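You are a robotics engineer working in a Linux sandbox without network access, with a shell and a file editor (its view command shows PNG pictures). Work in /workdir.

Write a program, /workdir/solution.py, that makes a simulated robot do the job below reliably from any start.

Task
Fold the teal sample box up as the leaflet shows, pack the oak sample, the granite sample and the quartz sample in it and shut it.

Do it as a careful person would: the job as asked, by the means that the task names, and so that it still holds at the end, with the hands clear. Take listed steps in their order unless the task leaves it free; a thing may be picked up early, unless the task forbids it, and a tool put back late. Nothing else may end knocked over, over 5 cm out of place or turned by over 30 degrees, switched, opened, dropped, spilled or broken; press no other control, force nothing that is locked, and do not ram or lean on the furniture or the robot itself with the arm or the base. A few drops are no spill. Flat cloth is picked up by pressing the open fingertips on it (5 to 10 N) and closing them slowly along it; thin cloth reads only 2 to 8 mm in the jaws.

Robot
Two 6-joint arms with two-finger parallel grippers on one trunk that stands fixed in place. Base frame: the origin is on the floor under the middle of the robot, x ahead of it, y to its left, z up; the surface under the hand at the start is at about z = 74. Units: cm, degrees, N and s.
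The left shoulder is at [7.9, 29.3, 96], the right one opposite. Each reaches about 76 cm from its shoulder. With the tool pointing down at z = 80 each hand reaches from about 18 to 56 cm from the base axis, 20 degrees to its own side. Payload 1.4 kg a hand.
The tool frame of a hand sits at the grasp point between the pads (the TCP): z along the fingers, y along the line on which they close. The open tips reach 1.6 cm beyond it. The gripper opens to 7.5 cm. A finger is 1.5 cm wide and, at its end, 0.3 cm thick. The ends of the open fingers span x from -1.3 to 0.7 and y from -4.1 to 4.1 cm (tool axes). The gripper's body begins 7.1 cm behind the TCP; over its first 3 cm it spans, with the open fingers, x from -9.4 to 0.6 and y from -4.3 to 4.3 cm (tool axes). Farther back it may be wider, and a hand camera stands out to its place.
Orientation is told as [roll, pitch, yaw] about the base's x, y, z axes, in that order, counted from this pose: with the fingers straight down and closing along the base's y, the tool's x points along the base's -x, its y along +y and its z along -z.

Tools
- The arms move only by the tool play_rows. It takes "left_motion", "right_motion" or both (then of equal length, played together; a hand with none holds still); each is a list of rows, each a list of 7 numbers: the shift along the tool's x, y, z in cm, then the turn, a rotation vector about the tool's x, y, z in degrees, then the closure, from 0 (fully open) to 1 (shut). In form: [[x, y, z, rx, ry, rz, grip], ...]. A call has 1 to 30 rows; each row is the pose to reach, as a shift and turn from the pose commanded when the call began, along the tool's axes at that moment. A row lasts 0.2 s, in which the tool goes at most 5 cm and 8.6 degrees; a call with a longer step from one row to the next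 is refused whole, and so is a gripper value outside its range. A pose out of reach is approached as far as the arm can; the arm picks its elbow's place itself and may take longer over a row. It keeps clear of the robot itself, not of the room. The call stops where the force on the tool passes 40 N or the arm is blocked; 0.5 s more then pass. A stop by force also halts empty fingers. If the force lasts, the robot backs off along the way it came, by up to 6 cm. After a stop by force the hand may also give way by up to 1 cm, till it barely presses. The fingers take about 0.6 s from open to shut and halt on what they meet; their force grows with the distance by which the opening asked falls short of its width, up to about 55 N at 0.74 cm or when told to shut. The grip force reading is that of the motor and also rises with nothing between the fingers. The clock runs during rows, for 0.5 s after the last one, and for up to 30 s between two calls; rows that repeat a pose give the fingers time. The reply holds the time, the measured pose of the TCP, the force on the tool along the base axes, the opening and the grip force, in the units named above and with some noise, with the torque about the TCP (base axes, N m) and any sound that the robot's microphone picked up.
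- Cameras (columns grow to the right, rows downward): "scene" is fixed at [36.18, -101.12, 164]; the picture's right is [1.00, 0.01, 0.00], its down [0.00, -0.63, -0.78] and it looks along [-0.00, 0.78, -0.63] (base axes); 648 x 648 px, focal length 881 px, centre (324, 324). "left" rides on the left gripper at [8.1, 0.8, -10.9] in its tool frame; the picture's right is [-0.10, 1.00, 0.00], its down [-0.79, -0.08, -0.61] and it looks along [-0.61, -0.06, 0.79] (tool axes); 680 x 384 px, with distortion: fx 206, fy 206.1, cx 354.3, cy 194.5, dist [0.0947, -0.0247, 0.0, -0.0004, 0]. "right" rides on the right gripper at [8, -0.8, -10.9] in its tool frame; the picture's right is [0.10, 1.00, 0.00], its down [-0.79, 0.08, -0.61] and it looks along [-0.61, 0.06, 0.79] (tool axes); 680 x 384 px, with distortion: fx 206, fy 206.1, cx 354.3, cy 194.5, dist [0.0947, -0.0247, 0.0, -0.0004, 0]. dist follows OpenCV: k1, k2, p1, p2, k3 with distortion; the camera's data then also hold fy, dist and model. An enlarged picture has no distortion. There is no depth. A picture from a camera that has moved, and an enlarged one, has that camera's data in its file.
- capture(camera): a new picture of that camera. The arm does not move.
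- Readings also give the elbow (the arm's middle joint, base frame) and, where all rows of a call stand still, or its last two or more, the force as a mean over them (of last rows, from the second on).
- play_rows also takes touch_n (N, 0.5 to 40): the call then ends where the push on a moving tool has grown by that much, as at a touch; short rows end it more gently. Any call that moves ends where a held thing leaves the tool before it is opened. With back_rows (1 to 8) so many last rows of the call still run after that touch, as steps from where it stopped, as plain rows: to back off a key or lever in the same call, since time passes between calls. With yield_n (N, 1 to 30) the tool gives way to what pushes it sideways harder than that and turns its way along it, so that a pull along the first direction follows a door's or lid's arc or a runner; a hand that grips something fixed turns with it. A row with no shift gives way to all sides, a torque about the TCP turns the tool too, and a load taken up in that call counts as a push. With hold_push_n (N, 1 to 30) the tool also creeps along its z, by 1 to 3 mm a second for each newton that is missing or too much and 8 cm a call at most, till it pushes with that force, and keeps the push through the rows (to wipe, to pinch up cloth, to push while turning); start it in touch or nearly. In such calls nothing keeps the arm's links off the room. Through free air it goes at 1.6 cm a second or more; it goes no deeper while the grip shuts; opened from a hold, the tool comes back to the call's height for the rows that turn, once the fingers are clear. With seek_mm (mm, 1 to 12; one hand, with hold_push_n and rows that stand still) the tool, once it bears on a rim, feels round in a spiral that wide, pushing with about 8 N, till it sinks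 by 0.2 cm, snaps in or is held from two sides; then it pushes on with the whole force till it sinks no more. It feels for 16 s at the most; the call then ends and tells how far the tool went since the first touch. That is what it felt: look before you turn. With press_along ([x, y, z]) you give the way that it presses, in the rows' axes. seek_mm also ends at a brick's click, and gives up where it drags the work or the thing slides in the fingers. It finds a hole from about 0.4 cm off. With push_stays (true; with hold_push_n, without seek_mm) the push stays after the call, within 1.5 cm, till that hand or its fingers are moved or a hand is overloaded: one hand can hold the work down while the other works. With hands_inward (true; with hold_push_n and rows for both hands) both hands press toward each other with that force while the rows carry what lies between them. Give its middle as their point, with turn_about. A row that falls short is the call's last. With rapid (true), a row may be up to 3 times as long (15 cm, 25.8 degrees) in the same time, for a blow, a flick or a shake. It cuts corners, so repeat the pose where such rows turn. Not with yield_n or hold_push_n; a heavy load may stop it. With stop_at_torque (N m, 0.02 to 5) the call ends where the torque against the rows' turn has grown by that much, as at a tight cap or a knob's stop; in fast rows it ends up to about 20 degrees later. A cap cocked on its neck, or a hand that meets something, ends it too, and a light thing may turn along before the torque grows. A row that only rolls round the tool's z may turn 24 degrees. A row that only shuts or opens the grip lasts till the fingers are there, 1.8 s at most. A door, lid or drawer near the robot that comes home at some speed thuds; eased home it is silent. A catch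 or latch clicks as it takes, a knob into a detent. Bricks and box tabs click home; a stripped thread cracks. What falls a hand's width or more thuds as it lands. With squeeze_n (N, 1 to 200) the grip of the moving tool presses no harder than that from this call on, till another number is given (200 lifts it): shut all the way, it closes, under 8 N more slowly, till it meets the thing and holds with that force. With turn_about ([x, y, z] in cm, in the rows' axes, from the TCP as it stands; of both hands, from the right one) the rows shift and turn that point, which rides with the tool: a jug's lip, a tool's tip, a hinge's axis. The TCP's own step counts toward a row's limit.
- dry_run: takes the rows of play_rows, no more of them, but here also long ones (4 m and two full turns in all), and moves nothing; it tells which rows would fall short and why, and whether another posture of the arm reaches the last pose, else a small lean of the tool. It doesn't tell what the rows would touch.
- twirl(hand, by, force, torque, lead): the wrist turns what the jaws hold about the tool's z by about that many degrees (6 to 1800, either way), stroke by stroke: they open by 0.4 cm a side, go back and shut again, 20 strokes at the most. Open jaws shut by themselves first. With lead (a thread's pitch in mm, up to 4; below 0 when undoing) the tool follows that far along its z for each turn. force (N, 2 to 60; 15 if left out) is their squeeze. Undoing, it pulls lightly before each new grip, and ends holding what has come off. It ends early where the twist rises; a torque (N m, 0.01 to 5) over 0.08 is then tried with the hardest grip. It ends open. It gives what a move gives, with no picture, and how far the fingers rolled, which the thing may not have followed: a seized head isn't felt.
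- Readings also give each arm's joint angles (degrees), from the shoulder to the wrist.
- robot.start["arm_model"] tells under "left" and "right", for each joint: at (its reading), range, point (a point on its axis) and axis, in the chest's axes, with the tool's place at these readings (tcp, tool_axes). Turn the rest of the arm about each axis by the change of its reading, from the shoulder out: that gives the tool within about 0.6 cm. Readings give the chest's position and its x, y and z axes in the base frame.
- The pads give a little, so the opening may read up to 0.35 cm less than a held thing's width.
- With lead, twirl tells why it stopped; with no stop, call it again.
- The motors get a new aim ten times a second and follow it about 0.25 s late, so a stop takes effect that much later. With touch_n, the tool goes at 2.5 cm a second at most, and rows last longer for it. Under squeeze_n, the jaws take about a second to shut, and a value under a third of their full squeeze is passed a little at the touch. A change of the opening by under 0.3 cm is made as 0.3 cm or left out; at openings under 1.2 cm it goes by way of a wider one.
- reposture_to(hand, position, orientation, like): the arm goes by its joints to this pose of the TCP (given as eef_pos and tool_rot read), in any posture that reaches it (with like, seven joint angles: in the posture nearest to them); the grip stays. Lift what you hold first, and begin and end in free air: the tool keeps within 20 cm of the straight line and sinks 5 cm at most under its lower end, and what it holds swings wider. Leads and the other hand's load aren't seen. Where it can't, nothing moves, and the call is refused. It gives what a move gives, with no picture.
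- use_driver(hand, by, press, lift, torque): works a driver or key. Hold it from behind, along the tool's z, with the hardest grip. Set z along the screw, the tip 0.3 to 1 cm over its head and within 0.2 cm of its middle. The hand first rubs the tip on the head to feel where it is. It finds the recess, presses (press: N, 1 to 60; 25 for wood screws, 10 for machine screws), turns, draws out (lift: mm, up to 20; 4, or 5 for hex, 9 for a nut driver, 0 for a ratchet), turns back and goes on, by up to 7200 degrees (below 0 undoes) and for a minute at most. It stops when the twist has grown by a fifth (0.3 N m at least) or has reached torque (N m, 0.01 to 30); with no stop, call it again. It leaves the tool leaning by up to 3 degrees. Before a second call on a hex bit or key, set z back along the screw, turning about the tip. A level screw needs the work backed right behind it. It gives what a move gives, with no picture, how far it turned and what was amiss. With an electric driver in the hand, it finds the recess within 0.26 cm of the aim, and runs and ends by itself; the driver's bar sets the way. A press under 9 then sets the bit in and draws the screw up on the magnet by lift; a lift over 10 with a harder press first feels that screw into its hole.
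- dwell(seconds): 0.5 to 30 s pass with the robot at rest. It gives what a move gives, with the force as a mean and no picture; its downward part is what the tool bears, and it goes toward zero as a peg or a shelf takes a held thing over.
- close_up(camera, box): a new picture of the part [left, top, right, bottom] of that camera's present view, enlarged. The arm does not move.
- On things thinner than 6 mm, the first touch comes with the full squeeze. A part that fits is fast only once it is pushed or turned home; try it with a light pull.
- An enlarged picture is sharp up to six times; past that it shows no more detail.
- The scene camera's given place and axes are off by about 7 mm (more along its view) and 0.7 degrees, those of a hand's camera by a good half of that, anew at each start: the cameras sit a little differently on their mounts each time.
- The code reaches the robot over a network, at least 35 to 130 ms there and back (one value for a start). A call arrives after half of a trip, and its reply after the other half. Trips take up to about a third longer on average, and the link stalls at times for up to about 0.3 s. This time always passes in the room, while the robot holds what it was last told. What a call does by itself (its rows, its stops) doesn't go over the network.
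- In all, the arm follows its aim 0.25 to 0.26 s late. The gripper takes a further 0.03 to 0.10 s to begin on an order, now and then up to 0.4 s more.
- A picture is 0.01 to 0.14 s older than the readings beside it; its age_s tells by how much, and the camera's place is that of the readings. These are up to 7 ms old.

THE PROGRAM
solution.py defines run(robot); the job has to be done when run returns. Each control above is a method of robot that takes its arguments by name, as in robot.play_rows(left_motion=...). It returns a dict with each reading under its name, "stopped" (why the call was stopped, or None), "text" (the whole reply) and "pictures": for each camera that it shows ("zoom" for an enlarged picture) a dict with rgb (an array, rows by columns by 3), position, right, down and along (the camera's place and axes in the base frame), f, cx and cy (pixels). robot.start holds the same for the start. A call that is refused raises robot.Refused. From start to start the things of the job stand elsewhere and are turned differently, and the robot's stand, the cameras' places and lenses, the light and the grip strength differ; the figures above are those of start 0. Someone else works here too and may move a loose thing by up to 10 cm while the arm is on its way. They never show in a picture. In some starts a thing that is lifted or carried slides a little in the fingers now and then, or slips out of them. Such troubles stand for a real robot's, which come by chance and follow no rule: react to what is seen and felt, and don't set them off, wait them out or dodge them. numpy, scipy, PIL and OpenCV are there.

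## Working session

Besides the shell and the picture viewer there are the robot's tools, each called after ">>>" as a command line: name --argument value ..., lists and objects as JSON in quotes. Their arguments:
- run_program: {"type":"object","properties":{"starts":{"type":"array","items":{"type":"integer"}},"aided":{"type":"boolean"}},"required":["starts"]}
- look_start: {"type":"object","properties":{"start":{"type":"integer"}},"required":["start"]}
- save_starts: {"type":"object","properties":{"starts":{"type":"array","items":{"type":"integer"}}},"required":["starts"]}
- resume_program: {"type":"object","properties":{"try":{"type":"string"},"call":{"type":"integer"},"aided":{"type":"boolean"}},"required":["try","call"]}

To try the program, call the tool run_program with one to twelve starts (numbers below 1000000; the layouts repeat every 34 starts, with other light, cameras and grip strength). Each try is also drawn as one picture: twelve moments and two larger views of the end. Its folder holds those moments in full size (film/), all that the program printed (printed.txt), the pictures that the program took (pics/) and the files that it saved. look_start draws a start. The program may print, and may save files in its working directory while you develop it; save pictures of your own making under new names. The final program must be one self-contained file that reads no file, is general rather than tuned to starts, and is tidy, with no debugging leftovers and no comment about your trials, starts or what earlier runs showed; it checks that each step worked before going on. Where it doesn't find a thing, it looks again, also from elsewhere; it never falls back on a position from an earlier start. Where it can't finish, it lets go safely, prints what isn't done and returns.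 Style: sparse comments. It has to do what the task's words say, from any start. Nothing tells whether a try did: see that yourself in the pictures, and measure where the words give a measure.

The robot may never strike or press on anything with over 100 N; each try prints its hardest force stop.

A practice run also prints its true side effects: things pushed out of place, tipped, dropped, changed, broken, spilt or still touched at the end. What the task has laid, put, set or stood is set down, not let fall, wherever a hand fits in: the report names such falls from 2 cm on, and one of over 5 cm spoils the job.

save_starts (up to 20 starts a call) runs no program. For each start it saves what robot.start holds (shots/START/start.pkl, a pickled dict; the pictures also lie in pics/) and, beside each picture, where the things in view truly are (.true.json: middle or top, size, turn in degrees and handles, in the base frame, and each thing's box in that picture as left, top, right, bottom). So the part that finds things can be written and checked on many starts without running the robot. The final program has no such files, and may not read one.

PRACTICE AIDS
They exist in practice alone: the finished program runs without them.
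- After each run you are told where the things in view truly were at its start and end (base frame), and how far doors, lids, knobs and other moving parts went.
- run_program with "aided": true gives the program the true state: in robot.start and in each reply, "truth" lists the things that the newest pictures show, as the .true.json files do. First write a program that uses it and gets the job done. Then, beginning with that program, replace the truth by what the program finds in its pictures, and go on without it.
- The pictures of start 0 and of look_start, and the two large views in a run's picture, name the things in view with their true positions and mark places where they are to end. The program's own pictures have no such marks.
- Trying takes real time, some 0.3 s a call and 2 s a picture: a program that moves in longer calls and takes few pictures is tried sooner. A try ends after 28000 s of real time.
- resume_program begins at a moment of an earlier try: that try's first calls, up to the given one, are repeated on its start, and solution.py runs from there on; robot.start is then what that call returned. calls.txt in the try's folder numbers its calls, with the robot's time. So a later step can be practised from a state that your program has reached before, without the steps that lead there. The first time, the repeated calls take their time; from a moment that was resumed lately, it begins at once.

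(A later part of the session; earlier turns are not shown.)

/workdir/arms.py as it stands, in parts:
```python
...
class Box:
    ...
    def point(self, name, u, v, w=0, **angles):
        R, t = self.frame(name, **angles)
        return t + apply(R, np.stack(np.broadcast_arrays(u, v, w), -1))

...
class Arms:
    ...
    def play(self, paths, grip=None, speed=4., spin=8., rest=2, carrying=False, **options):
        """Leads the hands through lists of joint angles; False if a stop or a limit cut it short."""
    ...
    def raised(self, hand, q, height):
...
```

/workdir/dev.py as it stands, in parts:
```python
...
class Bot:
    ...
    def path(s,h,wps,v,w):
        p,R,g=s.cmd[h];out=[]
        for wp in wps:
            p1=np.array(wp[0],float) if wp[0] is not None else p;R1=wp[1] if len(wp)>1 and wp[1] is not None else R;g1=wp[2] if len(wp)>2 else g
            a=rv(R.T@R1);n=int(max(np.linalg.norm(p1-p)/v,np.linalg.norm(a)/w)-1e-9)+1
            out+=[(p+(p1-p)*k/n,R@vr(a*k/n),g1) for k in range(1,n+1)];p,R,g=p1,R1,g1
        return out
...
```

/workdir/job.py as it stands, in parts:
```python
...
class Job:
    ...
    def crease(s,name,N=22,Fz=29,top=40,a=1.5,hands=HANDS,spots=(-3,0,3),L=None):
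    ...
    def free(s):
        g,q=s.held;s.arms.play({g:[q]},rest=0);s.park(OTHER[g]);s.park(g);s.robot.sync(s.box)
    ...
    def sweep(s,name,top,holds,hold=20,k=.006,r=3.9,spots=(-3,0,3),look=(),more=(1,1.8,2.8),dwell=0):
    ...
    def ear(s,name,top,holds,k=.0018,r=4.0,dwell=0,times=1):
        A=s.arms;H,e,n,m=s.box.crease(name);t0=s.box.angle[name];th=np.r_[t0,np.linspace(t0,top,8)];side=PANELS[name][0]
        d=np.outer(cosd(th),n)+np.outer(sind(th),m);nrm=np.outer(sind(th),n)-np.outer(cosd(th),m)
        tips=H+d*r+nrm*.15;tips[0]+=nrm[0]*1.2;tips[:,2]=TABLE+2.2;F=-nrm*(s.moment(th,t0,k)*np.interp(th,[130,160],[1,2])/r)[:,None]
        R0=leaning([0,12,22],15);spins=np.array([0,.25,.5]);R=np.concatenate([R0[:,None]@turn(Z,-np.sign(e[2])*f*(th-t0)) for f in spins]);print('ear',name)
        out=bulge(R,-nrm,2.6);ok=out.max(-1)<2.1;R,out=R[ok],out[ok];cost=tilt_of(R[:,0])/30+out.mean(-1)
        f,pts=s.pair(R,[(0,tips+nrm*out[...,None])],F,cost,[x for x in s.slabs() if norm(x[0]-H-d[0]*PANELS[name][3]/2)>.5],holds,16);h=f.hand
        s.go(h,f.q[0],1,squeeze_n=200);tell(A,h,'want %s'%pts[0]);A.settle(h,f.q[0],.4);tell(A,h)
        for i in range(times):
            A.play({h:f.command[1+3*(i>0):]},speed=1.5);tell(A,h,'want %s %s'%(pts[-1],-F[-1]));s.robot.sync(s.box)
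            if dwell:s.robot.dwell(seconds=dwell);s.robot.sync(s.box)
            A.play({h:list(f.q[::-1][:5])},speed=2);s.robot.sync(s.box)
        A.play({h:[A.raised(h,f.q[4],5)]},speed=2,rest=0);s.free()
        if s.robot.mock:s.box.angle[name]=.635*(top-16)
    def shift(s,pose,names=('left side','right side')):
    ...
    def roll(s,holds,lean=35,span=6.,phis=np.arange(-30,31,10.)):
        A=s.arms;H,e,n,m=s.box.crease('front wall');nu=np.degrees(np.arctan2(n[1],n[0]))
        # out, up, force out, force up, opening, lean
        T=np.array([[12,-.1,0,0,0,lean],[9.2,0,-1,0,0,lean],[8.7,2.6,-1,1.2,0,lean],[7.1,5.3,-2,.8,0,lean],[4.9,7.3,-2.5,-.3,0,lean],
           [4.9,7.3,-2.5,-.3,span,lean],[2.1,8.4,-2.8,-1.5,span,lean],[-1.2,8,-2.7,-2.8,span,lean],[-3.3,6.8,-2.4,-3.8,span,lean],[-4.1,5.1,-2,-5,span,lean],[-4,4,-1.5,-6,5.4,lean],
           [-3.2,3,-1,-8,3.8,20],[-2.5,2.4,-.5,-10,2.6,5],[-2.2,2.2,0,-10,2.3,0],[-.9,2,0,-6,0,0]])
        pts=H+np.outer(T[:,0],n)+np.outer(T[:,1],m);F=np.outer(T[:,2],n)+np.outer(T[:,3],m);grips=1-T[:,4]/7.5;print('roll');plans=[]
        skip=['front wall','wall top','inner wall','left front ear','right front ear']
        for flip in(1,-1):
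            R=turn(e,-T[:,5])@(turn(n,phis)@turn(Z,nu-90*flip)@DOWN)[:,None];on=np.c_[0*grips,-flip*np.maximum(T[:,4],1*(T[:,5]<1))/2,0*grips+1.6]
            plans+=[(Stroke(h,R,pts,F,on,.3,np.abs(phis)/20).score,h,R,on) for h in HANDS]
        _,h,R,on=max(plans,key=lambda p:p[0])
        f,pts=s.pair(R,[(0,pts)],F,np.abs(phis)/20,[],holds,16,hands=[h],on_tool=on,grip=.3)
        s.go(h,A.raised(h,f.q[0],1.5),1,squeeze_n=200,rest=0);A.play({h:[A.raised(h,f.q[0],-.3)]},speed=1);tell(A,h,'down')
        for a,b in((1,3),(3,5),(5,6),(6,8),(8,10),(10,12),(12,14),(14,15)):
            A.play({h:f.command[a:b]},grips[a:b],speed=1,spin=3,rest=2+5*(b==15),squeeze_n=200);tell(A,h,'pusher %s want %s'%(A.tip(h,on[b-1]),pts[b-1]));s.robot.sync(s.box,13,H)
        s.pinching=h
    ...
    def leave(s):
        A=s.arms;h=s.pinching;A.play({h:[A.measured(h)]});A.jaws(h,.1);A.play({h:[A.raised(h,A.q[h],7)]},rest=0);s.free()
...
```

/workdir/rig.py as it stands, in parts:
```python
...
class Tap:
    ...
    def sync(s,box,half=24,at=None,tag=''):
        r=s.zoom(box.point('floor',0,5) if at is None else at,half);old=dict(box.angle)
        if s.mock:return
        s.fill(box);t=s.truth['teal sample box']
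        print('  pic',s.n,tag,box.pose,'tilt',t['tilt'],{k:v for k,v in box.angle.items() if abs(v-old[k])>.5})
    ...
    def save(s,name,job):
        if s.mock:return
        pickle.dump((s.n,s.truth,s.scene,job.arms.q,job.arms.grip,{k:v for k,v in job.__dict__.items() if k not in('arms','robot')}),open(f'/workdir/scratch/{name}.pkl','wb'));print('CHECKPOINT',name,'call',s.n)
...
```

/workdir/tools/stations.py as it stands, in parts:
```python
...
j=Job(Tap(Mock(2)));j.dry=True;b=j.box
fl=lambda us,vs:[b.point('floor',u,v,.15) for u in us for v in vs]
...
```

>>> resume_program --try "053_start2" --call 411 --aided true

```text
start 2: the program ran to its end; ended at 928 s after 22 calls; force stops 0; side effects: none; picture: runs/054_start2/film.png
truly, at the start (base frame, cm): teal sample box middle [38.0, 2.9, 74.1], turned 4.0 degrees; oak sample middle [39.7, 46.0, 75.0], turned 92.0 degrees; teal sample box inside top [37.9, 3.1, 74.3], turned 4.0 degrees; granite sample middle [36.8, -26.3, 75.0], turned 143.0 degrees; quartz sample middle [57.8, -21.0, 75.0], turned -96.0 degrees; teal sample box left front ear middle [26.6, -8.6, 74.1], turned to -0.0 degrees (shut 90.0, open 0.0); teal sample box left back ear middle [25.2, 12.6, 74.1], turned to 0.0 degrees (shut 90.0, open 0.0); teal sample box back wall middle [37.2, 13.5, 74.1], turned to -0.0 degrees (shut 90.0, open 0.0); teal sample box inner wall middle [39.1, -13.2, 74.1], turned to -0.0 degrees (shut 90.0, open 0.0); teal sample box wall top middle [38.9, -10.4, 74.1], turned to -0.0 degrees (shut 90.0, open 0.0); teal sample box front wall middle [38.7, -7.7, 74.1], turned to -0.0 degrees (shut 90.0, open 0.0); teal sample box left side middle [25.9, 2.1, 74.1], turned to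 0.0 degrees (shut 90.0, open 0.0); teal sample box left lid wing middle [25.4, 23.2, 74.1], turned to 0.0 degrees (shut 90.0, open 0.0); teal sample box lid middle [36.5, 23.6, 74.1], turned to 0.0 degrees (shut 90.0, open 0.0); teal sample box right back ear middle [49.3, 14.3, 74.1], turned to 0.0 degrees (shut 90.0, open 0.0); teal sample box right lid wing middle [47.6, 24.7, 74.1], turned to 0.0 degrees (shut 90.0, open 0.0)
truly, at the end (base frame, cm): teal sample box middle [37.5, -2.7, 74.1], turned -8.0 degrees; oak sample middle [31.6, -2.2, 75.3], turned -97.0 degrees; teal sample box inside top [37.5, -2.6, 74.3], turned -8.0 degrees; granite sample middle [37.5, -1.5, 75.3], turned -97.0 degrees; quartz sample middle [43.1, -2.2, 75.3], turned 83.0 degrees; teal sample box wall top middle [36.4, -10.5, 79.0], turned to 92.3 degrees (shut 90.0, open 0.0); teal sample box front wall middle [36.4, -10.8, 76.6], turned to 89.4 degrees (shut 90.0, open 0.0); teal sample box inner wall middle [36.5, -10.1, 76.6], turned to 86.9 degrees (shut 90.0, open 0.0); teal sample box lid flap middle [36.5, -9.7, 76.4], turned to 84.9 degrees (shut 90.0, open 0.0); teal sample box left back ear middle [31.7, 6.0, 76.6], turned to 89.4 degrees (shut 90.0, open 0.0); teal sample box back wall middle [38.6, 5.5, 76.6], turned to 87.6 degrees (shut 90.0, open 0.0); teal sample box lid middle [37.6, -2.0, 78.7], turned to 94.8 degrees (shut 90.0, open 0.0); teal sample box right back ear middle [45.4, 4.1, 76.6], turned to 89.5 degrees (shut 90.0, open 0.0); teal sample box left side middle [27.9, -1.4, 76.6], turned to 89.7 degrees (shut 90.0, open 0.0); teal sample box left lid wing middle [28.4, -1.0, 76.8], turned to 88.8 degrees (shut 90.0, open 0.0); teal sample box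 right side middle [47.0, -4.1, 76.6], turned to 90.2 degrees (shut 90.0, open 0.0)
truly, parts that move: teal sample box left front ear turns from 90 (shut) to 0 (open) degrees: -0 at the start, -0 to -0 on the way, -0 at the end; teal sample box left back ear turns from 90 (shut) to 0 (open) degrees: 0 at the start, 0 to 100.3 on the way, 89.4 at the end; teal sample box back wall turns from 90 (shut) to 0 (open) degrees: -0 at the start, -0 to 90.9 on the way, 87.6 at the end; teal sample box inner wall turns from 90 (shut) to 0 (open) degrees: -0 at the start, -0 to 86.9 on the way, 86.9 at the end; teal sample box wall top turns from 90 (shut) to 0 (open) degrees: -0 at the start, -0 to 92.3 on the way, 92.3 at the end; teal sample box front wall turns from 90 (shut) to 0 (open) degrees: -0 at the start, -0 to 89.4 on the way, 89.4 at the end; teal sample box left side turns from 90 (shut) to 0 (open) degrees: 0 at the start, 0 to 89.7 on the way, 89.7 at the end; teal sample box left lid wing turns from 90 (shut) to 0 (open) degrees: 0 at the start, 0 to 98.3 on the way, 88.8 at the end
shut
left 2.1567504142164244 [-8.4 18.2 58.6] [37.4 -3.1 79.2] 2.206901322526488 [ 26.6  -6.1 -25.1] [ 36.4 -12.4  84. ]
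414 want [37.5 -2.  83.3] l tip [37.1 -2.3 83.8] rpy [-9. 19. 58.] F [-0.6  0.3  1.8] w 0.0 38.4
  pic 415  [37.5 -2.7 -8. ] tilt 0 {'back wall': 90.9, 'lid': 56.6}
418 want [36.8 -8.6 83.2] r tip [36.4 -9.  82.9] rpy [ 26.  -6. -24.] F [-0.2 -2.4 -1.1] w 0.0 42.2
  pic 419  [37.5 -2.7 -8. ] tilt 0 {'lid flap': 109.0}
420 want [37.5 -2.7 81.9] l tip [37.1 -2.6 82.2] rpy [-8. 19. 58.] F [0.1 0.4 3. ] w 0.0 38.2
420 want [36.8 -9.3 80.8] r tip [36.8 -8.8 81.4] rpy [ 27.  -6. -25.] F [-0.7 -1.5  0.7] w 0.0 42.3
  pic 421  [37.5 -2.7 -8. ] tilt 0 {'left back ear': 94.8, 'right back ear': 95.6, 'back wall': 85.6, 'lid': 71.8, 'lid flap': 114.0}
422 want [37.4 -2.9 80.8] l tip [37.1 -2.9 81.1] rpy [-8. 19. 58.] F [-0.8  0.7  5.2] w 0.0 38.0
422 want [36.7 -9.5 80.2] r tip [36.7 -9.2 80.5] rpy [ 27.  -6. -25.] F [-0.2 -2.  -1.2] w 0.0 42.2
  pic 423  [37.5 -2.7 -8. ] tilt 0 {'left back ear': 89.6, 'lid': 78.6, 'lid flap': 113.4}
  pic 426  [37.5 -2.7 -8. ] tilt 0 {'lid': 80.4, 'lid flap': 91.7}
427 want [37.4 -3.1 79.2] l tip [37.  -1.8 78.4] rpy [-6. 16. 60.] F [-0.7  0.1 13.1] w 0.0 38.4
  pic 428  [37.5 -2.7 -8. ] tilt 0 {'right back ear': 89.5, 'back wall': 87.6, 'lid': 94.8, 'right lid wing': 100.1, 'lid flap': 84.9}
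CHECKPOINT h2 call 428
  pic 430  [37.5 -2.7 -8. ] tilt 0 {}
  pic 433  [37.5 -2.7 -8. ] tilt 0 {}
```

```bash
cd /workdir
python - <<'E'
s=open('tools/stations.py').read()
s=s.replace("}\nxs=","'roll':({**S,**E,'left front ear':90,'right front ear':90,'inner wall':20},lambda:j.roll(fl((-4,4),(6,11)))),'cin':({**S,**E,'left front ear':90,'right front ear':90},lambda:j.crease('inner wall',spots=(0,))),\n}\nxs=")
open('tools/stations.py','w').write(s)
E
(OMP_NUM_THREADS=1 python tools/stations.py roll,cin "(34,38,42,46)" "(-8,0,8,16)" "(-25,0,25)") > scratch/s1.txt 2>&1 &
(OMP_NUM_THREADS=1 python tools/stations.py cns,cfs "(34,38,42,46)" "(-10,0,10)" "(-25,0,25)") > scratch/s2.txt 2>&1; wait; cat scratch/s1.txt scratch/s2.txt
```

```text
roll rows y, cols x (34, 38, 42, 46) per yaw (-25, 0, 25)
  -8    ~     ~   2.4r  2.4r | 2.4r  2.4r  2.4r  2.4r | 2.4r  2.4r  2.4r  2.2r |
   0    ~     ~   2.4r  2.4r | 2.4r  2.4r  2.4r  2.4r | 2.4r  2.4r  2.4r  2.2r |
   8    ~     ~   2.4r  2.4r | 2.4r  2.4r  2.4r  2.4r | 2.4r  2.4r  2.4r  2.2r |
  16    .   2.3r  2.4r    .  | 2.4r  2.4r  2.2r  1.8r | 2.4r  2.2r  2.2r  1.8r |
cin rows y, cols x (34, 38, 42, 46) per yaw (-25, 0, 25)
  -8  1.0r  1.0r  1.0r  0.8r | 1.0r  1.0r  0.8r  0.8r | 1.0r  1.0r  0.8r  0.8r |
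   0  0.9r  1.0r  0.7r  0.8r | 1.0r  0.8r  0.8r  0.8r | 1.0r  0.8r  0.8r  0.8r |
   8  1.0l  0.8l  0.9r  1.0r | 0.8l  0.8r  0.8l  0.5l | 0.9l  1.0l  1.0l  0.5r |
  16  1.0l  1.0l  1.0l  0.8l | 1.0l  1.0l  0.8l  0.8l | 1.0l  1.0l  0.8l  0.5l |
cns rows y, cols x (34, 38, 42, 46) per yaw (-25, 0, 25)
 -10  1.1r  1.8r  2.0r  2.0r | 0.3r  1.6r  2.0r  1.8r | 0.8l  1.6l  2.0r  2.0r |
   0  1.5r  2.0r  2.0r  1.6r |   ~   1.4l  1.8l  1.4l | 1.5l  2.0l  2.0l  1.6l |
  10  0.8r  1.6r  2.0l  2.0l | 0.3l  1.6l  2.0l  1.8l | 1.1l  1.8l  2.0l  2.0l |
cfs rows y, cols x (34, 38, 42, 46) per yaw (-25, 0, 25)
 -10  2.0r  2.0r  2.0r  1.4r | 2.0r  2.0r  2.0r  1.2r | 2.0r  2.0r  1.2r    ~  |
   0  2.0l  1.8r  1.4r  1.0r | 1.8l  1.4l  0.2l    ~  | 2.0l  1.8l  1.4l  1.0l |
  10  2.0l  2.0l  1.2l    ~  | 2.0l  2.0l  2.0l  1.2l | 2.0l  2.0l  2.0l  1.4l |
```

```bash
cd /workdir; python - <<'E'
s=open('job.py').read()
s=s.replace("A.play({h:list(f.q[::-1][:5])},speed=2);s.robot.sync(s.box)","A.play({h:list(f.q[::-1][:6])},speed=2,rest=0)").replace("A.raised(h,f.q[4],5)]},speed=2,rest=0);s.free()","A.raised(h,f.q[3],5)]},speed=2,rest=0);s.free()")
s=s.replace("for a,b in((1,3),(3,5),(5,6),(6,8),(8,10),(10,12),(12,14),(14,15)):","for a,b in((1,5),(5,6),(6,10),(10,12),(12,14),(14,15)):")
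open('job.py','w').write(s)
E
cat > solution.py <<'E'
import sys;sys.path.insert(0,'/workdir')
from job import *
def run(robot):
    robot=Tap(robot);j=Job(robot);b=j.box
    fl=lambda us,vs:[b.point('floor',u,v,.15) for u in us for v in vs]
    for p in('left side','right side','inner wall'):
        j.crease(p,a=1.8,top=48,spots=(-1,1))
        if robot.mock:b.angle[p]=20
    j.sweep('right side',160,fl((-5,-2),(-4,0,4)),hold=14,r=4.1,dwell=4)
    j.shift((39,-1,22))
    j.sweep('left side',160,fl((5,2),(-4,0,4)),hold=14,r=4.1,dwell=4)
    robot.save('e2',j)
    for e in('left front ear','right front ear'):j.ear(e,155,fl((-4,0,4),(3,10)))
    robot.save('e3',j)
    j.roll(fl((-4,0,4),(6,11)))
    robot.save('e4',j)
    j.leave()
E
python rig.py 2 | tail -22
```

```text
crease left side left flip -1 phi 0.0 margin 1.9
crease right side left flip 1 phi -5.0 margin 2.7
crease inner wall right flip -1 phi 0.0 margin 2.1
sweep right side
 pair left [54.1  4.  74.1] [-13.  21.  58.] margin 1.9 holder [33.   2.6 74.3] [-15.  -0. 120.] 1.9
shift right side left margin 3.6
sweep left side
 pair right [25.2 -9.8 74.1] [  4.  24. -79.] margin 1.3 holder [43.6  0.9 74.3] [  0.   0. -60.] 2.3
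ear left front ear
 pair right [ 32.6 -16.3  76.2] [  0.   0. -75.] margin 2.6 holder [37.9  1.8 74.3] [-15.   0.  -0.] 2.1
ear right front ear
 pair right [54.6 -7.4 76.2] [ 10.   6. -59.] margin 2.2 holder [34.2  0.3 74.3] [ 13.  -7. -91.] 2.4
roll
 pair right [ 46.5 -19.7  74.1] [35. -8. 16.] margin 1.2 holder [36.8  4.6 74.3] [-0.  0. 60.] 2.3
mock done 4 s
```

```bash
cd /workdir && ls && wc -l core.py arms.py job.py rig.py solution.py
```

```text
__pycache__
ak.py
arms.py
core.py
dev.py
job.py
kin.py
lib.py
log.pkl
mock.py
pics
probes.pkl
rig.py
runs
scratch
shots
solution.py
start0
tools
  137 core.py
  231 arms.py
  220 job.py
   68 rig.py
   17 solution.py
  673 total
```

```bash
cd /workdir && cat core.py
```

```text
import numpy as np
from scipy.spatial.transform import Rotation

HANDS = ('left', 'right')
OTHER = {'left': 'right', 'right': 'left'}
SHOULDER = {'left': np.array([6, 30, 96.]), 'right': np.array([6, -30, 96.])}
X, Y, Z = np.eye(3)
DOWN = np.diag([-1., 1., -1.])
TABLE = 74.0
LINKS = 2.0, 26.4, 25.22, 7.35
WRIST = np.array([-4.4, 0, -16.63])
Q_MIN = np.radians([-140, -88, 0, -74, -88, -118])
Q_MAX = np.radians([140, 118, 161, 101.5, 88, 118])
STIFFNESS = np.array([8000, 8000, 8000, 1000, 1000, 1000.])
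TIP = np.array([0, 0, 1.6])


def dot(a, b):
    return (a * b).sum(-1)


def norm(a):
    return np.linalg.norm(a, axis=-1)


def apply(R, v):
    return (R @ np.asarray(v, float)[..., None])[..., 0]


def turn(axis, degrees):
    w = np.asarray(axis, float) * np.asarray(degrees, float)[..., None]
    return Rotation.from_rotvec(w.reshape(-1, 3), degrees=True).as_matrix().reshape(w.shape + (3,))


def rotvec(R):
    return Rotation.from_matrix(R).as_rotvec(degrees=True)


def heading(degrees):
    a = np.radians(degrees)
    return np.stack([np.cos(a), np.sin(a), 0 * a], -1)


def sind(a):
    return np.sin(np.radians(a))


def cosd(a):
    return np.cos(np.radians(a))


def inverse(hand, p, R):
    """Joint angles for tool poses; a negative elbow angle means out of reach."""
    off, upper, fore, short = LINKS
    w = p + R @ WRIST - SHOULDER[hand]
    a = np.arctan2(w[..., 1], w[..., 0])
    out, side, z = heading(np.degrees(a)), heading(np.degrees(a) + 90), R[..., 2]
    t = np.arctan2(dot(z, out), z[..., 2]) % (2 * np.pi)
    axis = np.cross(out * np.sin(t)[..., None] + Z * np.cos(t)[..., None], side)
    r, h = dot(w, out) - short * np.sin(t) - off, w[..., 2] - short * np.cos(t)
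    c = (r * r + h * h - upper ** 2 - fore ** 2) / (2 * upper * fore)
    b = np.arccos(np.clip(c, -1, 1))
    s = np.arctan2(r, h) - np.arctan2(fore * np.sin(b), upper + fore * np.cos(b))
    return np.stack([a, s, b - np.maximum(c - 1, 0), t - s - b, -np.arcsin(np.clip(dot(z, side), -1, 1)),
                     np.arctan2(dot(R[..., 1], axis), -dot(R[..., 0], axis))], -1)


def chain(hand, q):
    """Tool position and rotation, and the joints' points and axes."""
    off, upper, fore, short = LINKS
    out, side = heading(np.degrees(q[..., 0])), heading(np.degrees(q[..., 0]) + 90)
    pitch = np.cumsum(q[..., 1:4], -1)[..., None]
    d = out[..., None, :] * np.sin(pitch) + Z * np.cos(pitch)
    root = SHOULDER[hand] + off * out
    elbow = root + upper * d[..., 0, :]
    bend = elbow + fore * d[..., 1, :]
    wrist = bend + short * d[..., 2, :]
    axis = np.cross(d[..., 2, :], side)
    z = d[..., 2, :] * np.cos(q[..., 4:5]) - side * np.sin(q[..., 4:5])
    w, c, s = np.cross(z, axis), np.cos(q[..., 5:]), np.sin(q[..., 5:])
    R = np.stack([-axis * c - w * s, axis * s - w * c, z], -1)
    points = np.stack([SHOULDER[hand] + 0 * out, root, elbow, bend, wrist, wrist], -2)
    return wrist - R @ WRIST, R, points, np.stack([Z + 0 * out, side, side, side, -axis, z], -2)


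def forward(hand, q):
    return chain(hand, q)[:2]


def reach(hand, point, R, on_tool=TIP):
    return inverse(hand, point - apply(R, on_tool), R)


def loaded(hand, q, point, force):
    """The command that makes the soft arm exert a force at a point while it stands at q."""
    _, _, points, axes = chain(hand, q)
    torque = np.cross(np.asarray(point)[..., None, :] - points, np.asarray(force, float)[..., None, :])
    return q + dot(torque, axes) / STIFFNESS


def slack(q):
    room = np.degrees(np.minimum(q - Q_MIN, Q_MAX - q))
    room[..., 2] = (room[..., 2] - 12) / 2
    return room.min(-1)


def row_of_balls(a, b, count, radius):
    return np.c_[np.linspace(a, b, count), np.full(count, radius)]


EDGE = row_of_balls([.05, .15, 1.1], [-.1, 1, -5], 5, .55)
FIN = np.vstack([row_of_balls([-1.2, .25, .25], [-3.4, .5, -2.1], 3, .5), row_of_balls([-4.8, .7, -3.3], [-8.5, 1, -5.3], 3, .55)])
FINGER = np.vstack([EDGE, FIN])
BODY = np.vstack([row_of_balls([-1.2, s, -8.6], [-7.6, s, -8.6], 3, .7) for s in (3.26, -3.26)]
                 + [row_of_balls([-4.4, 0, -10], [-4.4, 0, -17], 3, .8), row_of_balls([10.4, 0, -8.6], [1, 0, -12.5], 4, .75)])
RADII = np.r_[FINGER[:, 3], FINGER[:, 3], BODY[:, 3], 3.7, 3.8, 5, [3.3] * 6]


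def balls(hand, q, grip):
    p, R, points, axes = chain(hand, q)
    finger = FINGER[:, :3] + 3.75 * (1 - grip) * Y
    on_tool = np.vstack([finger, finger * [1, -1, 1], BODY[:, :3]])
    elbow, bend, wrist = (points[..., i, :] for i in (2, 3, 4))
    arm = [wrist - 6.37 * axes[..., 4, :], wrist - 1.69 * axes[..., 4, :], bend]
    arm += [elbow + (bend - elbow) * s for s in np.linspace(0, .85, 6)]
    return np.concatenate([p[..., None, :] + on_tool @ np.swapaxes(R, -1, -2), np.stack(arm, -2)], -2)


def trunk_gap(B):
    return (np.hypot(np.maximum(B[..., 0] - 19.87, 0), np.maximum(np.abs(B[..., 2] - 83.9) - 4.25, 0)) - RADII + .67).min(-1)


def arm_gap(A, B):
    """Least gap between each set of balls in A and all the sets in B."""
    B, radii = B.reshape(-1, 3), np.tile(RADII, B.size // 3 // len(RADII))
    square = dot(A, A)[..., None] + dot(B, B) - 2 * A @ B.T
    return ((np.sqrt(np.maximum(square, 0)) - radii).min(-1) - RADII).min(-1)
```

```bash
cd /workdir && cat arms.py
```

```text
import re
from core import *

CARD = 0.3
# name: parent, middle of the crease and outward heading on the flat blank, length, extent along the crease
PANELS = {
    'floor': (None, (0, -8.15), 90, 16.3, 9.65),
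    'left side': ('floor', (-9.65, 0), 180, 4.95, 7.81),
    'right side': ('floor', (9.65, 0), 0, 4.95, 7.81),
    'left front ear': ('left side', (-12.17, -7.81), -90, 6.1, 2.28),
    'right front ear': ('right side', (12.17, -7.81), -90, 6.1, 2.28),
    'left back ear': ('left side', (-12.17, 7.81), 90, 5.7, 2.28),
    'right back ear': ('right side', (12.17, 7.81), 90, 5.7, 2.28),
    'front wall': ('floor', (0, -8.15), -90, 4.92, 9.6),
    'wall top': ('front wall', (0, -13.07), -90, .68, 9.3),
    'inner wall': ('wall top', (0, -13.75), -90, 4.8, 9.3),
    'back wall': ('floor', (0, 8.15), 90, 4.91, 9.6),
    'lid': ('back wall', (0, 13.06), 90, 15.29, 9.21),
    'left lid wing': ('lid', (-9.21, 21), 180, 4.1, 6.5),
    'right lid wing': ('lid', (9.21, 21), 0, 4.1, 6.5),
    'lid flap': ('lid', (0, 28.35), 90, 4.05, 8.6),
}


class Trouble(Exception):
    pass


class Box:
    def __init__(self, x, y, yaw):
        self.pose = np.array([x, y, yaw], float)
        self.angle = dict.fromkeys(PANELS, 0.)

    def frame(self, name, **angles):
        """Rotation and shift that carry a panel from the flat blank to the room."""
        parent, middle, out = PANELS[name][:3]
        if parent is None:
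            return turn(Z, self.pose[2]), np.array([*self.pose[:2], TABLE + CARD / 2])
        R, t = self.frame(parent, **angles)
        fold, middle = turn(heading(out - 90), angles.get(name, self.angle[name])), np.array([*middle, 0])
        return R @ fold, t + apply(R, middle - fold @ middle)

    def point(self, name, u, v, w=0, **angles):
        R, t = self.frame(name, **angles)
        return t + apply(R, np.stack(np.broadcast_arrays(u, v, w), -1))

    def crease(self, name, **angles):
        """Middle of a panel's crease, its axis, and the parent's outward direction and inner normal."""
        parent, middle, out = PANELS[name][:3]
        R, t = self.frame(parent, **angles)
        return t + R @ [*middle, 0], R @ heading(out - 90), R @ heading(out), R[:, 2]

    def slabs(self, touched=(), **angles):
        """The panels that stand up, each with the balls of the arm that must keep off it."""
        found = []
        for name, (_, middle, out, length, half) in PANELS.items():
            R, t = self.frame(name, **angles)
            centre = t + apply(R, [*middle, 0] + heading(out) * length / 2)
            axes, size = R @ turn(Z, out), np.array([length / 2, half, CARD / 2])
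            if np.max(centre[..., 2] + np.abs(axes[..., 2, :]) @ size) > TABLE + .6:
                found.append((centre, axes, size, BULK if name in touched else ALL))
        return found


def room_gap(B, slabs):
    gap = (B[..., 2] - TABLE - RADII)[..., BULK].min(-1)
    for centre, axes, size, which in slabs:
        d = np.abs((B[..., which, :] - centre[..., None, :]) @ axes) - size
        gap = np.minimum(gap, (norm(np.maximum(d, 0)) + np.minimum(d.max(-1), 0) - RADII[which]).min(-1))
    return gap


ALL = np.ones(len(RADII), bool)
BULK = ~np.isin(np.arange(len(RADII)), [i + first for i in (0, 1, 2, 5) for first in (0, len(FINGER))])


def leaning(tilts, yaw_step=20):
    """Tool rotations: every yaw, leaning every way by the given angles."""
    leans = [turn(heading(a), t) for t in tilts for a in range(0, 360 if t else 1, 30)]
    return (np.array(leans)[:, None] @ turn(Z, np.arange(0, 360, yaw_step)) @ DOWN).reshape(-1, 3, 3)


def bulge(R, toward, depth):
    """How far the lowest centimetres of the shut fingers stand out from their tip in a direction."""
    points = OUTLINE @ np.swapaxes(R, -1, -2)
    return np.where(points[..., 2] < depth, dot(points, toward[..., None, :]), 0).max(-1)


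OUTLINE = np.array([[x, side * (.22 + .2 * h), -h] for h in np.arange(0, 4.4, .25) for x in (.65, -.6 - .93 * h) for side in (1, -1)])


def tilt_of(R):
    return np.degrees(np.arccos(np.clip(-R[..., 2, 2], -1, 1)))


class Stroke:
    """The best of many ways to lead a point of the tool along a path."""

    def __init__(self, hand, rotations, points, forces=(0, 0, 0), on_tool=TIP, grip=1, cost=0, slabs=(), avoid=None, keep=200):
        points = np.asarray(points, float)
        R = rotations if rotations.ndim == 4 else rotations[:, None]
        q = reach(hand, points, R + np.zeros(points.shape + (3,)), on_tool)
        command = loaded(hand, q, points, np.broadcast_to(forces, points.shape))
        margin = np.minimum(slack(q), slack(command)).min(-1) / 4
        cost = cost + 0 * margin
        margin = np.minimum(margin, trunk_gap(balls(hand, command[:, [0, -1]], grip)).min(-1) + .5)
        keep = np.argsort(cost - np.minimum(margin, 2) - 3 * np.minimum(margin - 1, 0))[:keep]
        q, command, margin, cost = q[keep], command[keep], margin[keep], cost[keep]
        true, told = balls(hand, q, grip), balls(hand, command, grip)
        margin = np.minimum(margin, np.minimum(trunk_gap(told) + .5, room_gap(true, slabs) + 1).min(-1))
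        if avoid is not None:
            margin = np.minimum(margin, np.minimum(arm_gap(true, avoid[0]), arm_gap(told, avoid[1])).min(-1) - .5)
        score = np.minimum(margin, 2) + 3 * np.minimum(margin - 1, 0) - cost
        i = np.argmax(score)
        self.hand, self.grip, self.score, self.margin, self.choice = hand, grip, score[i], margin[i], keep[i]
        self.q, self.command, self.swept = q[i], command[i], (true[i], told[i])
        self.R = forward(hand, self.q)[1]
        self.points = points[keep[i]] if points.ndim == 3 else points


class Arms:
    def __init__(self, robot):
        self.robot, self.last = robot, robot.start
        self.q = {h: self.measured(h) for h in HANDS}
        self.grip = dict.fromkeys(HANDS, 0.)
        self.unsure = set()

    def pose(self, hand):
        R = Rotation.from_euler('xyz', self.last[hand + '_tool_rot'], degrees=True).as_matrix() @ DOWN
        return np.array(self.last[hand + '_eef_pos']), R

    def measured(self, hand):
        return inverse(hand, *self.pose(hand))

    def tip(self, hand, on_tool=TIP):
        p, R = self.pose(hand)
        return p + R @ on_tool

    def force(self, hand):
        return np.array(self.last.get(hand + '_mean force', self.last[hand + '_wrist_force']))

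    def width(self, hand):
        return self.last[hand + '_gripper_width']

    def steps(self, hand, path, grips, speed, spin):
        rows, now = [], np.r_[self.q[hand], self.grip[hand] if np.ndim(grips) else grips]
        for goal in np.c_[path, np.broadcast_to(grips, len(path))]:
            for count in range(1, 200):
                between = np.linspace(now, goal, count + 1)
                p, R = forward(hand, between[:, :6])
                if norm(np.diff(p, axis=0)).max() <= speed and norm(rotvec(np.swapaxes(R[:-1], 1, 2) @ R[1:])).max() <= spin:
                    break
            rows += list(between[1:])
            now = goal
        return rows

    def play(self, paths, grip=None, speed=4., spin=8., rest=2, carrying=False, **options):
        """Leads the hands through lists of joint angles; False if a stop or a limit cut it short."""
        rows = {h: self.steps(h, path, self.grip[h] if grip is None else grip, speed, spin) for h, path in paths.items()}
        count = max(map(len, rows.values())) + rest
        rows = {h: np.array(r + r[-1:] * (count - len(r))) for h, r in rows.items()}
        for first in range(0, count, 30):
            part, motion = {h: r[first:first + 30] for h, r in rows.items()}, {}
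            for h, r in part.items():
                (p0, R0), (p, R) = forward(h, self.q[h]), forward(h, r[:, :6])
                motion[h + '_motion'] = np.c_[(p - p0) @ R0, rotvec(R0.T @ R), r[:, 6].clip(0, 1)].tolist()
            self.last = self.robot.play_rows(**motion, **options)
            cut = self.last['stopped'] or 'short by' in self.last['text']
            for h, r in part.items():
                self.q[h], self.grip[h] = r[-1, :6], r[-1, 6]
            for h in HANDS if cut else ():
                self.unsure.add(h)
                if h in part or f'({h} hand)' in (self.last['stopped'] or ''):
                    self.q[h] = self.measured(h)
            if cut and not carrying and 'left the tool' in self.last['text']:
                at = first + int(re.search(r'in row (\d+)', self.last['text'])[1])
                left = {h: r[min(at, count - 1):] for h, r in rows.items()}
                return self.play({h: r[:, :6] for h, r in left.items()}, next(iter(left.values()))[:, 6], speed, spin, 0, **options)
            if cut:
                return False
        return True

    def settle(self, hand, goal, near=.25):
        """Takes up the slack of the joints until the tip reads as it should."""
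        p, R = forward(hand, goal)
        for _ in range(3):
            if norm(self.tip(hand) - p - R @ TIP) < near:
                break
            self.play({hand: [self.q[hand] + np.clip(goal - self.measured(hand), -.04, .04)]})

    def anchor(self, hand):
        """Sets the commanded pose anew after a stop has left it in doubt."""
        if hand in self.unsure:
            p, R = forward(hand, self.q[hand])
            angles = Rotation.from_matrix(R @ DOWN).as_euler('xyz', degrees=True)
            self.last = self.robot.reposture_to(hand=hand, position=p.tolist(), orientation=angles.tolist(),
                                                like=self.last[hand + '_joint angles'])
            self.unsure.remove(hand)

    def jaws(self, hand, grip, rest=3, **options):
        return self.play({hand: [self.q[hand]]}, grip, rest=rest, **options)

    def raised(self, hand, q, height):
        p, R = forward(hand, q)
        for back in (0, 2, 4, 7):
            for rise in (height, .7 * height):
                up = inverse(hand, p + Z * rise - back * heading(np.degrees(q[0])), R)
                if slack(up) > 0:
                    return up
        return q

    def route(self, hand, start, goal, slabs, grip, other):
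        """The least gap and the joint angles of a way through the air, coming down from above."""
        best = None
        for clear in (7, 12, 20):
            ends = [self.raised(hand, q, max(TABLE + clear - forward(hand, q)[0][2], 0)) for q in (start, goal)]
            for via in ([], [np.r_[park(hand)[:3], ends[1][3:]]], [park(hand)]):
                way = [ends[0], *via, ends[1]]
                B = balls(hand, np.concatenate([np.linspace(a, b, 14) for a, b in zip(way, way[1:])]), grip)
                down = balls(hand, np.linspace(ends[1], goal, 4), grip)
                gap = min(trunk_gap(B).min() + .5, room_gap(B, slabs).min() - .5, arm_gap(np.r_[B, down], other).min() - .5)
                if best is None or gap > best[0]:
                    best = gap, way + [goal]
                if gap > 1:
                    return best
        return best


def park(hand):
    side = 1 if hand == 'left' else -1
    return inverse(hand, np.array([33, side * 30, 94.]), DOWN)
```

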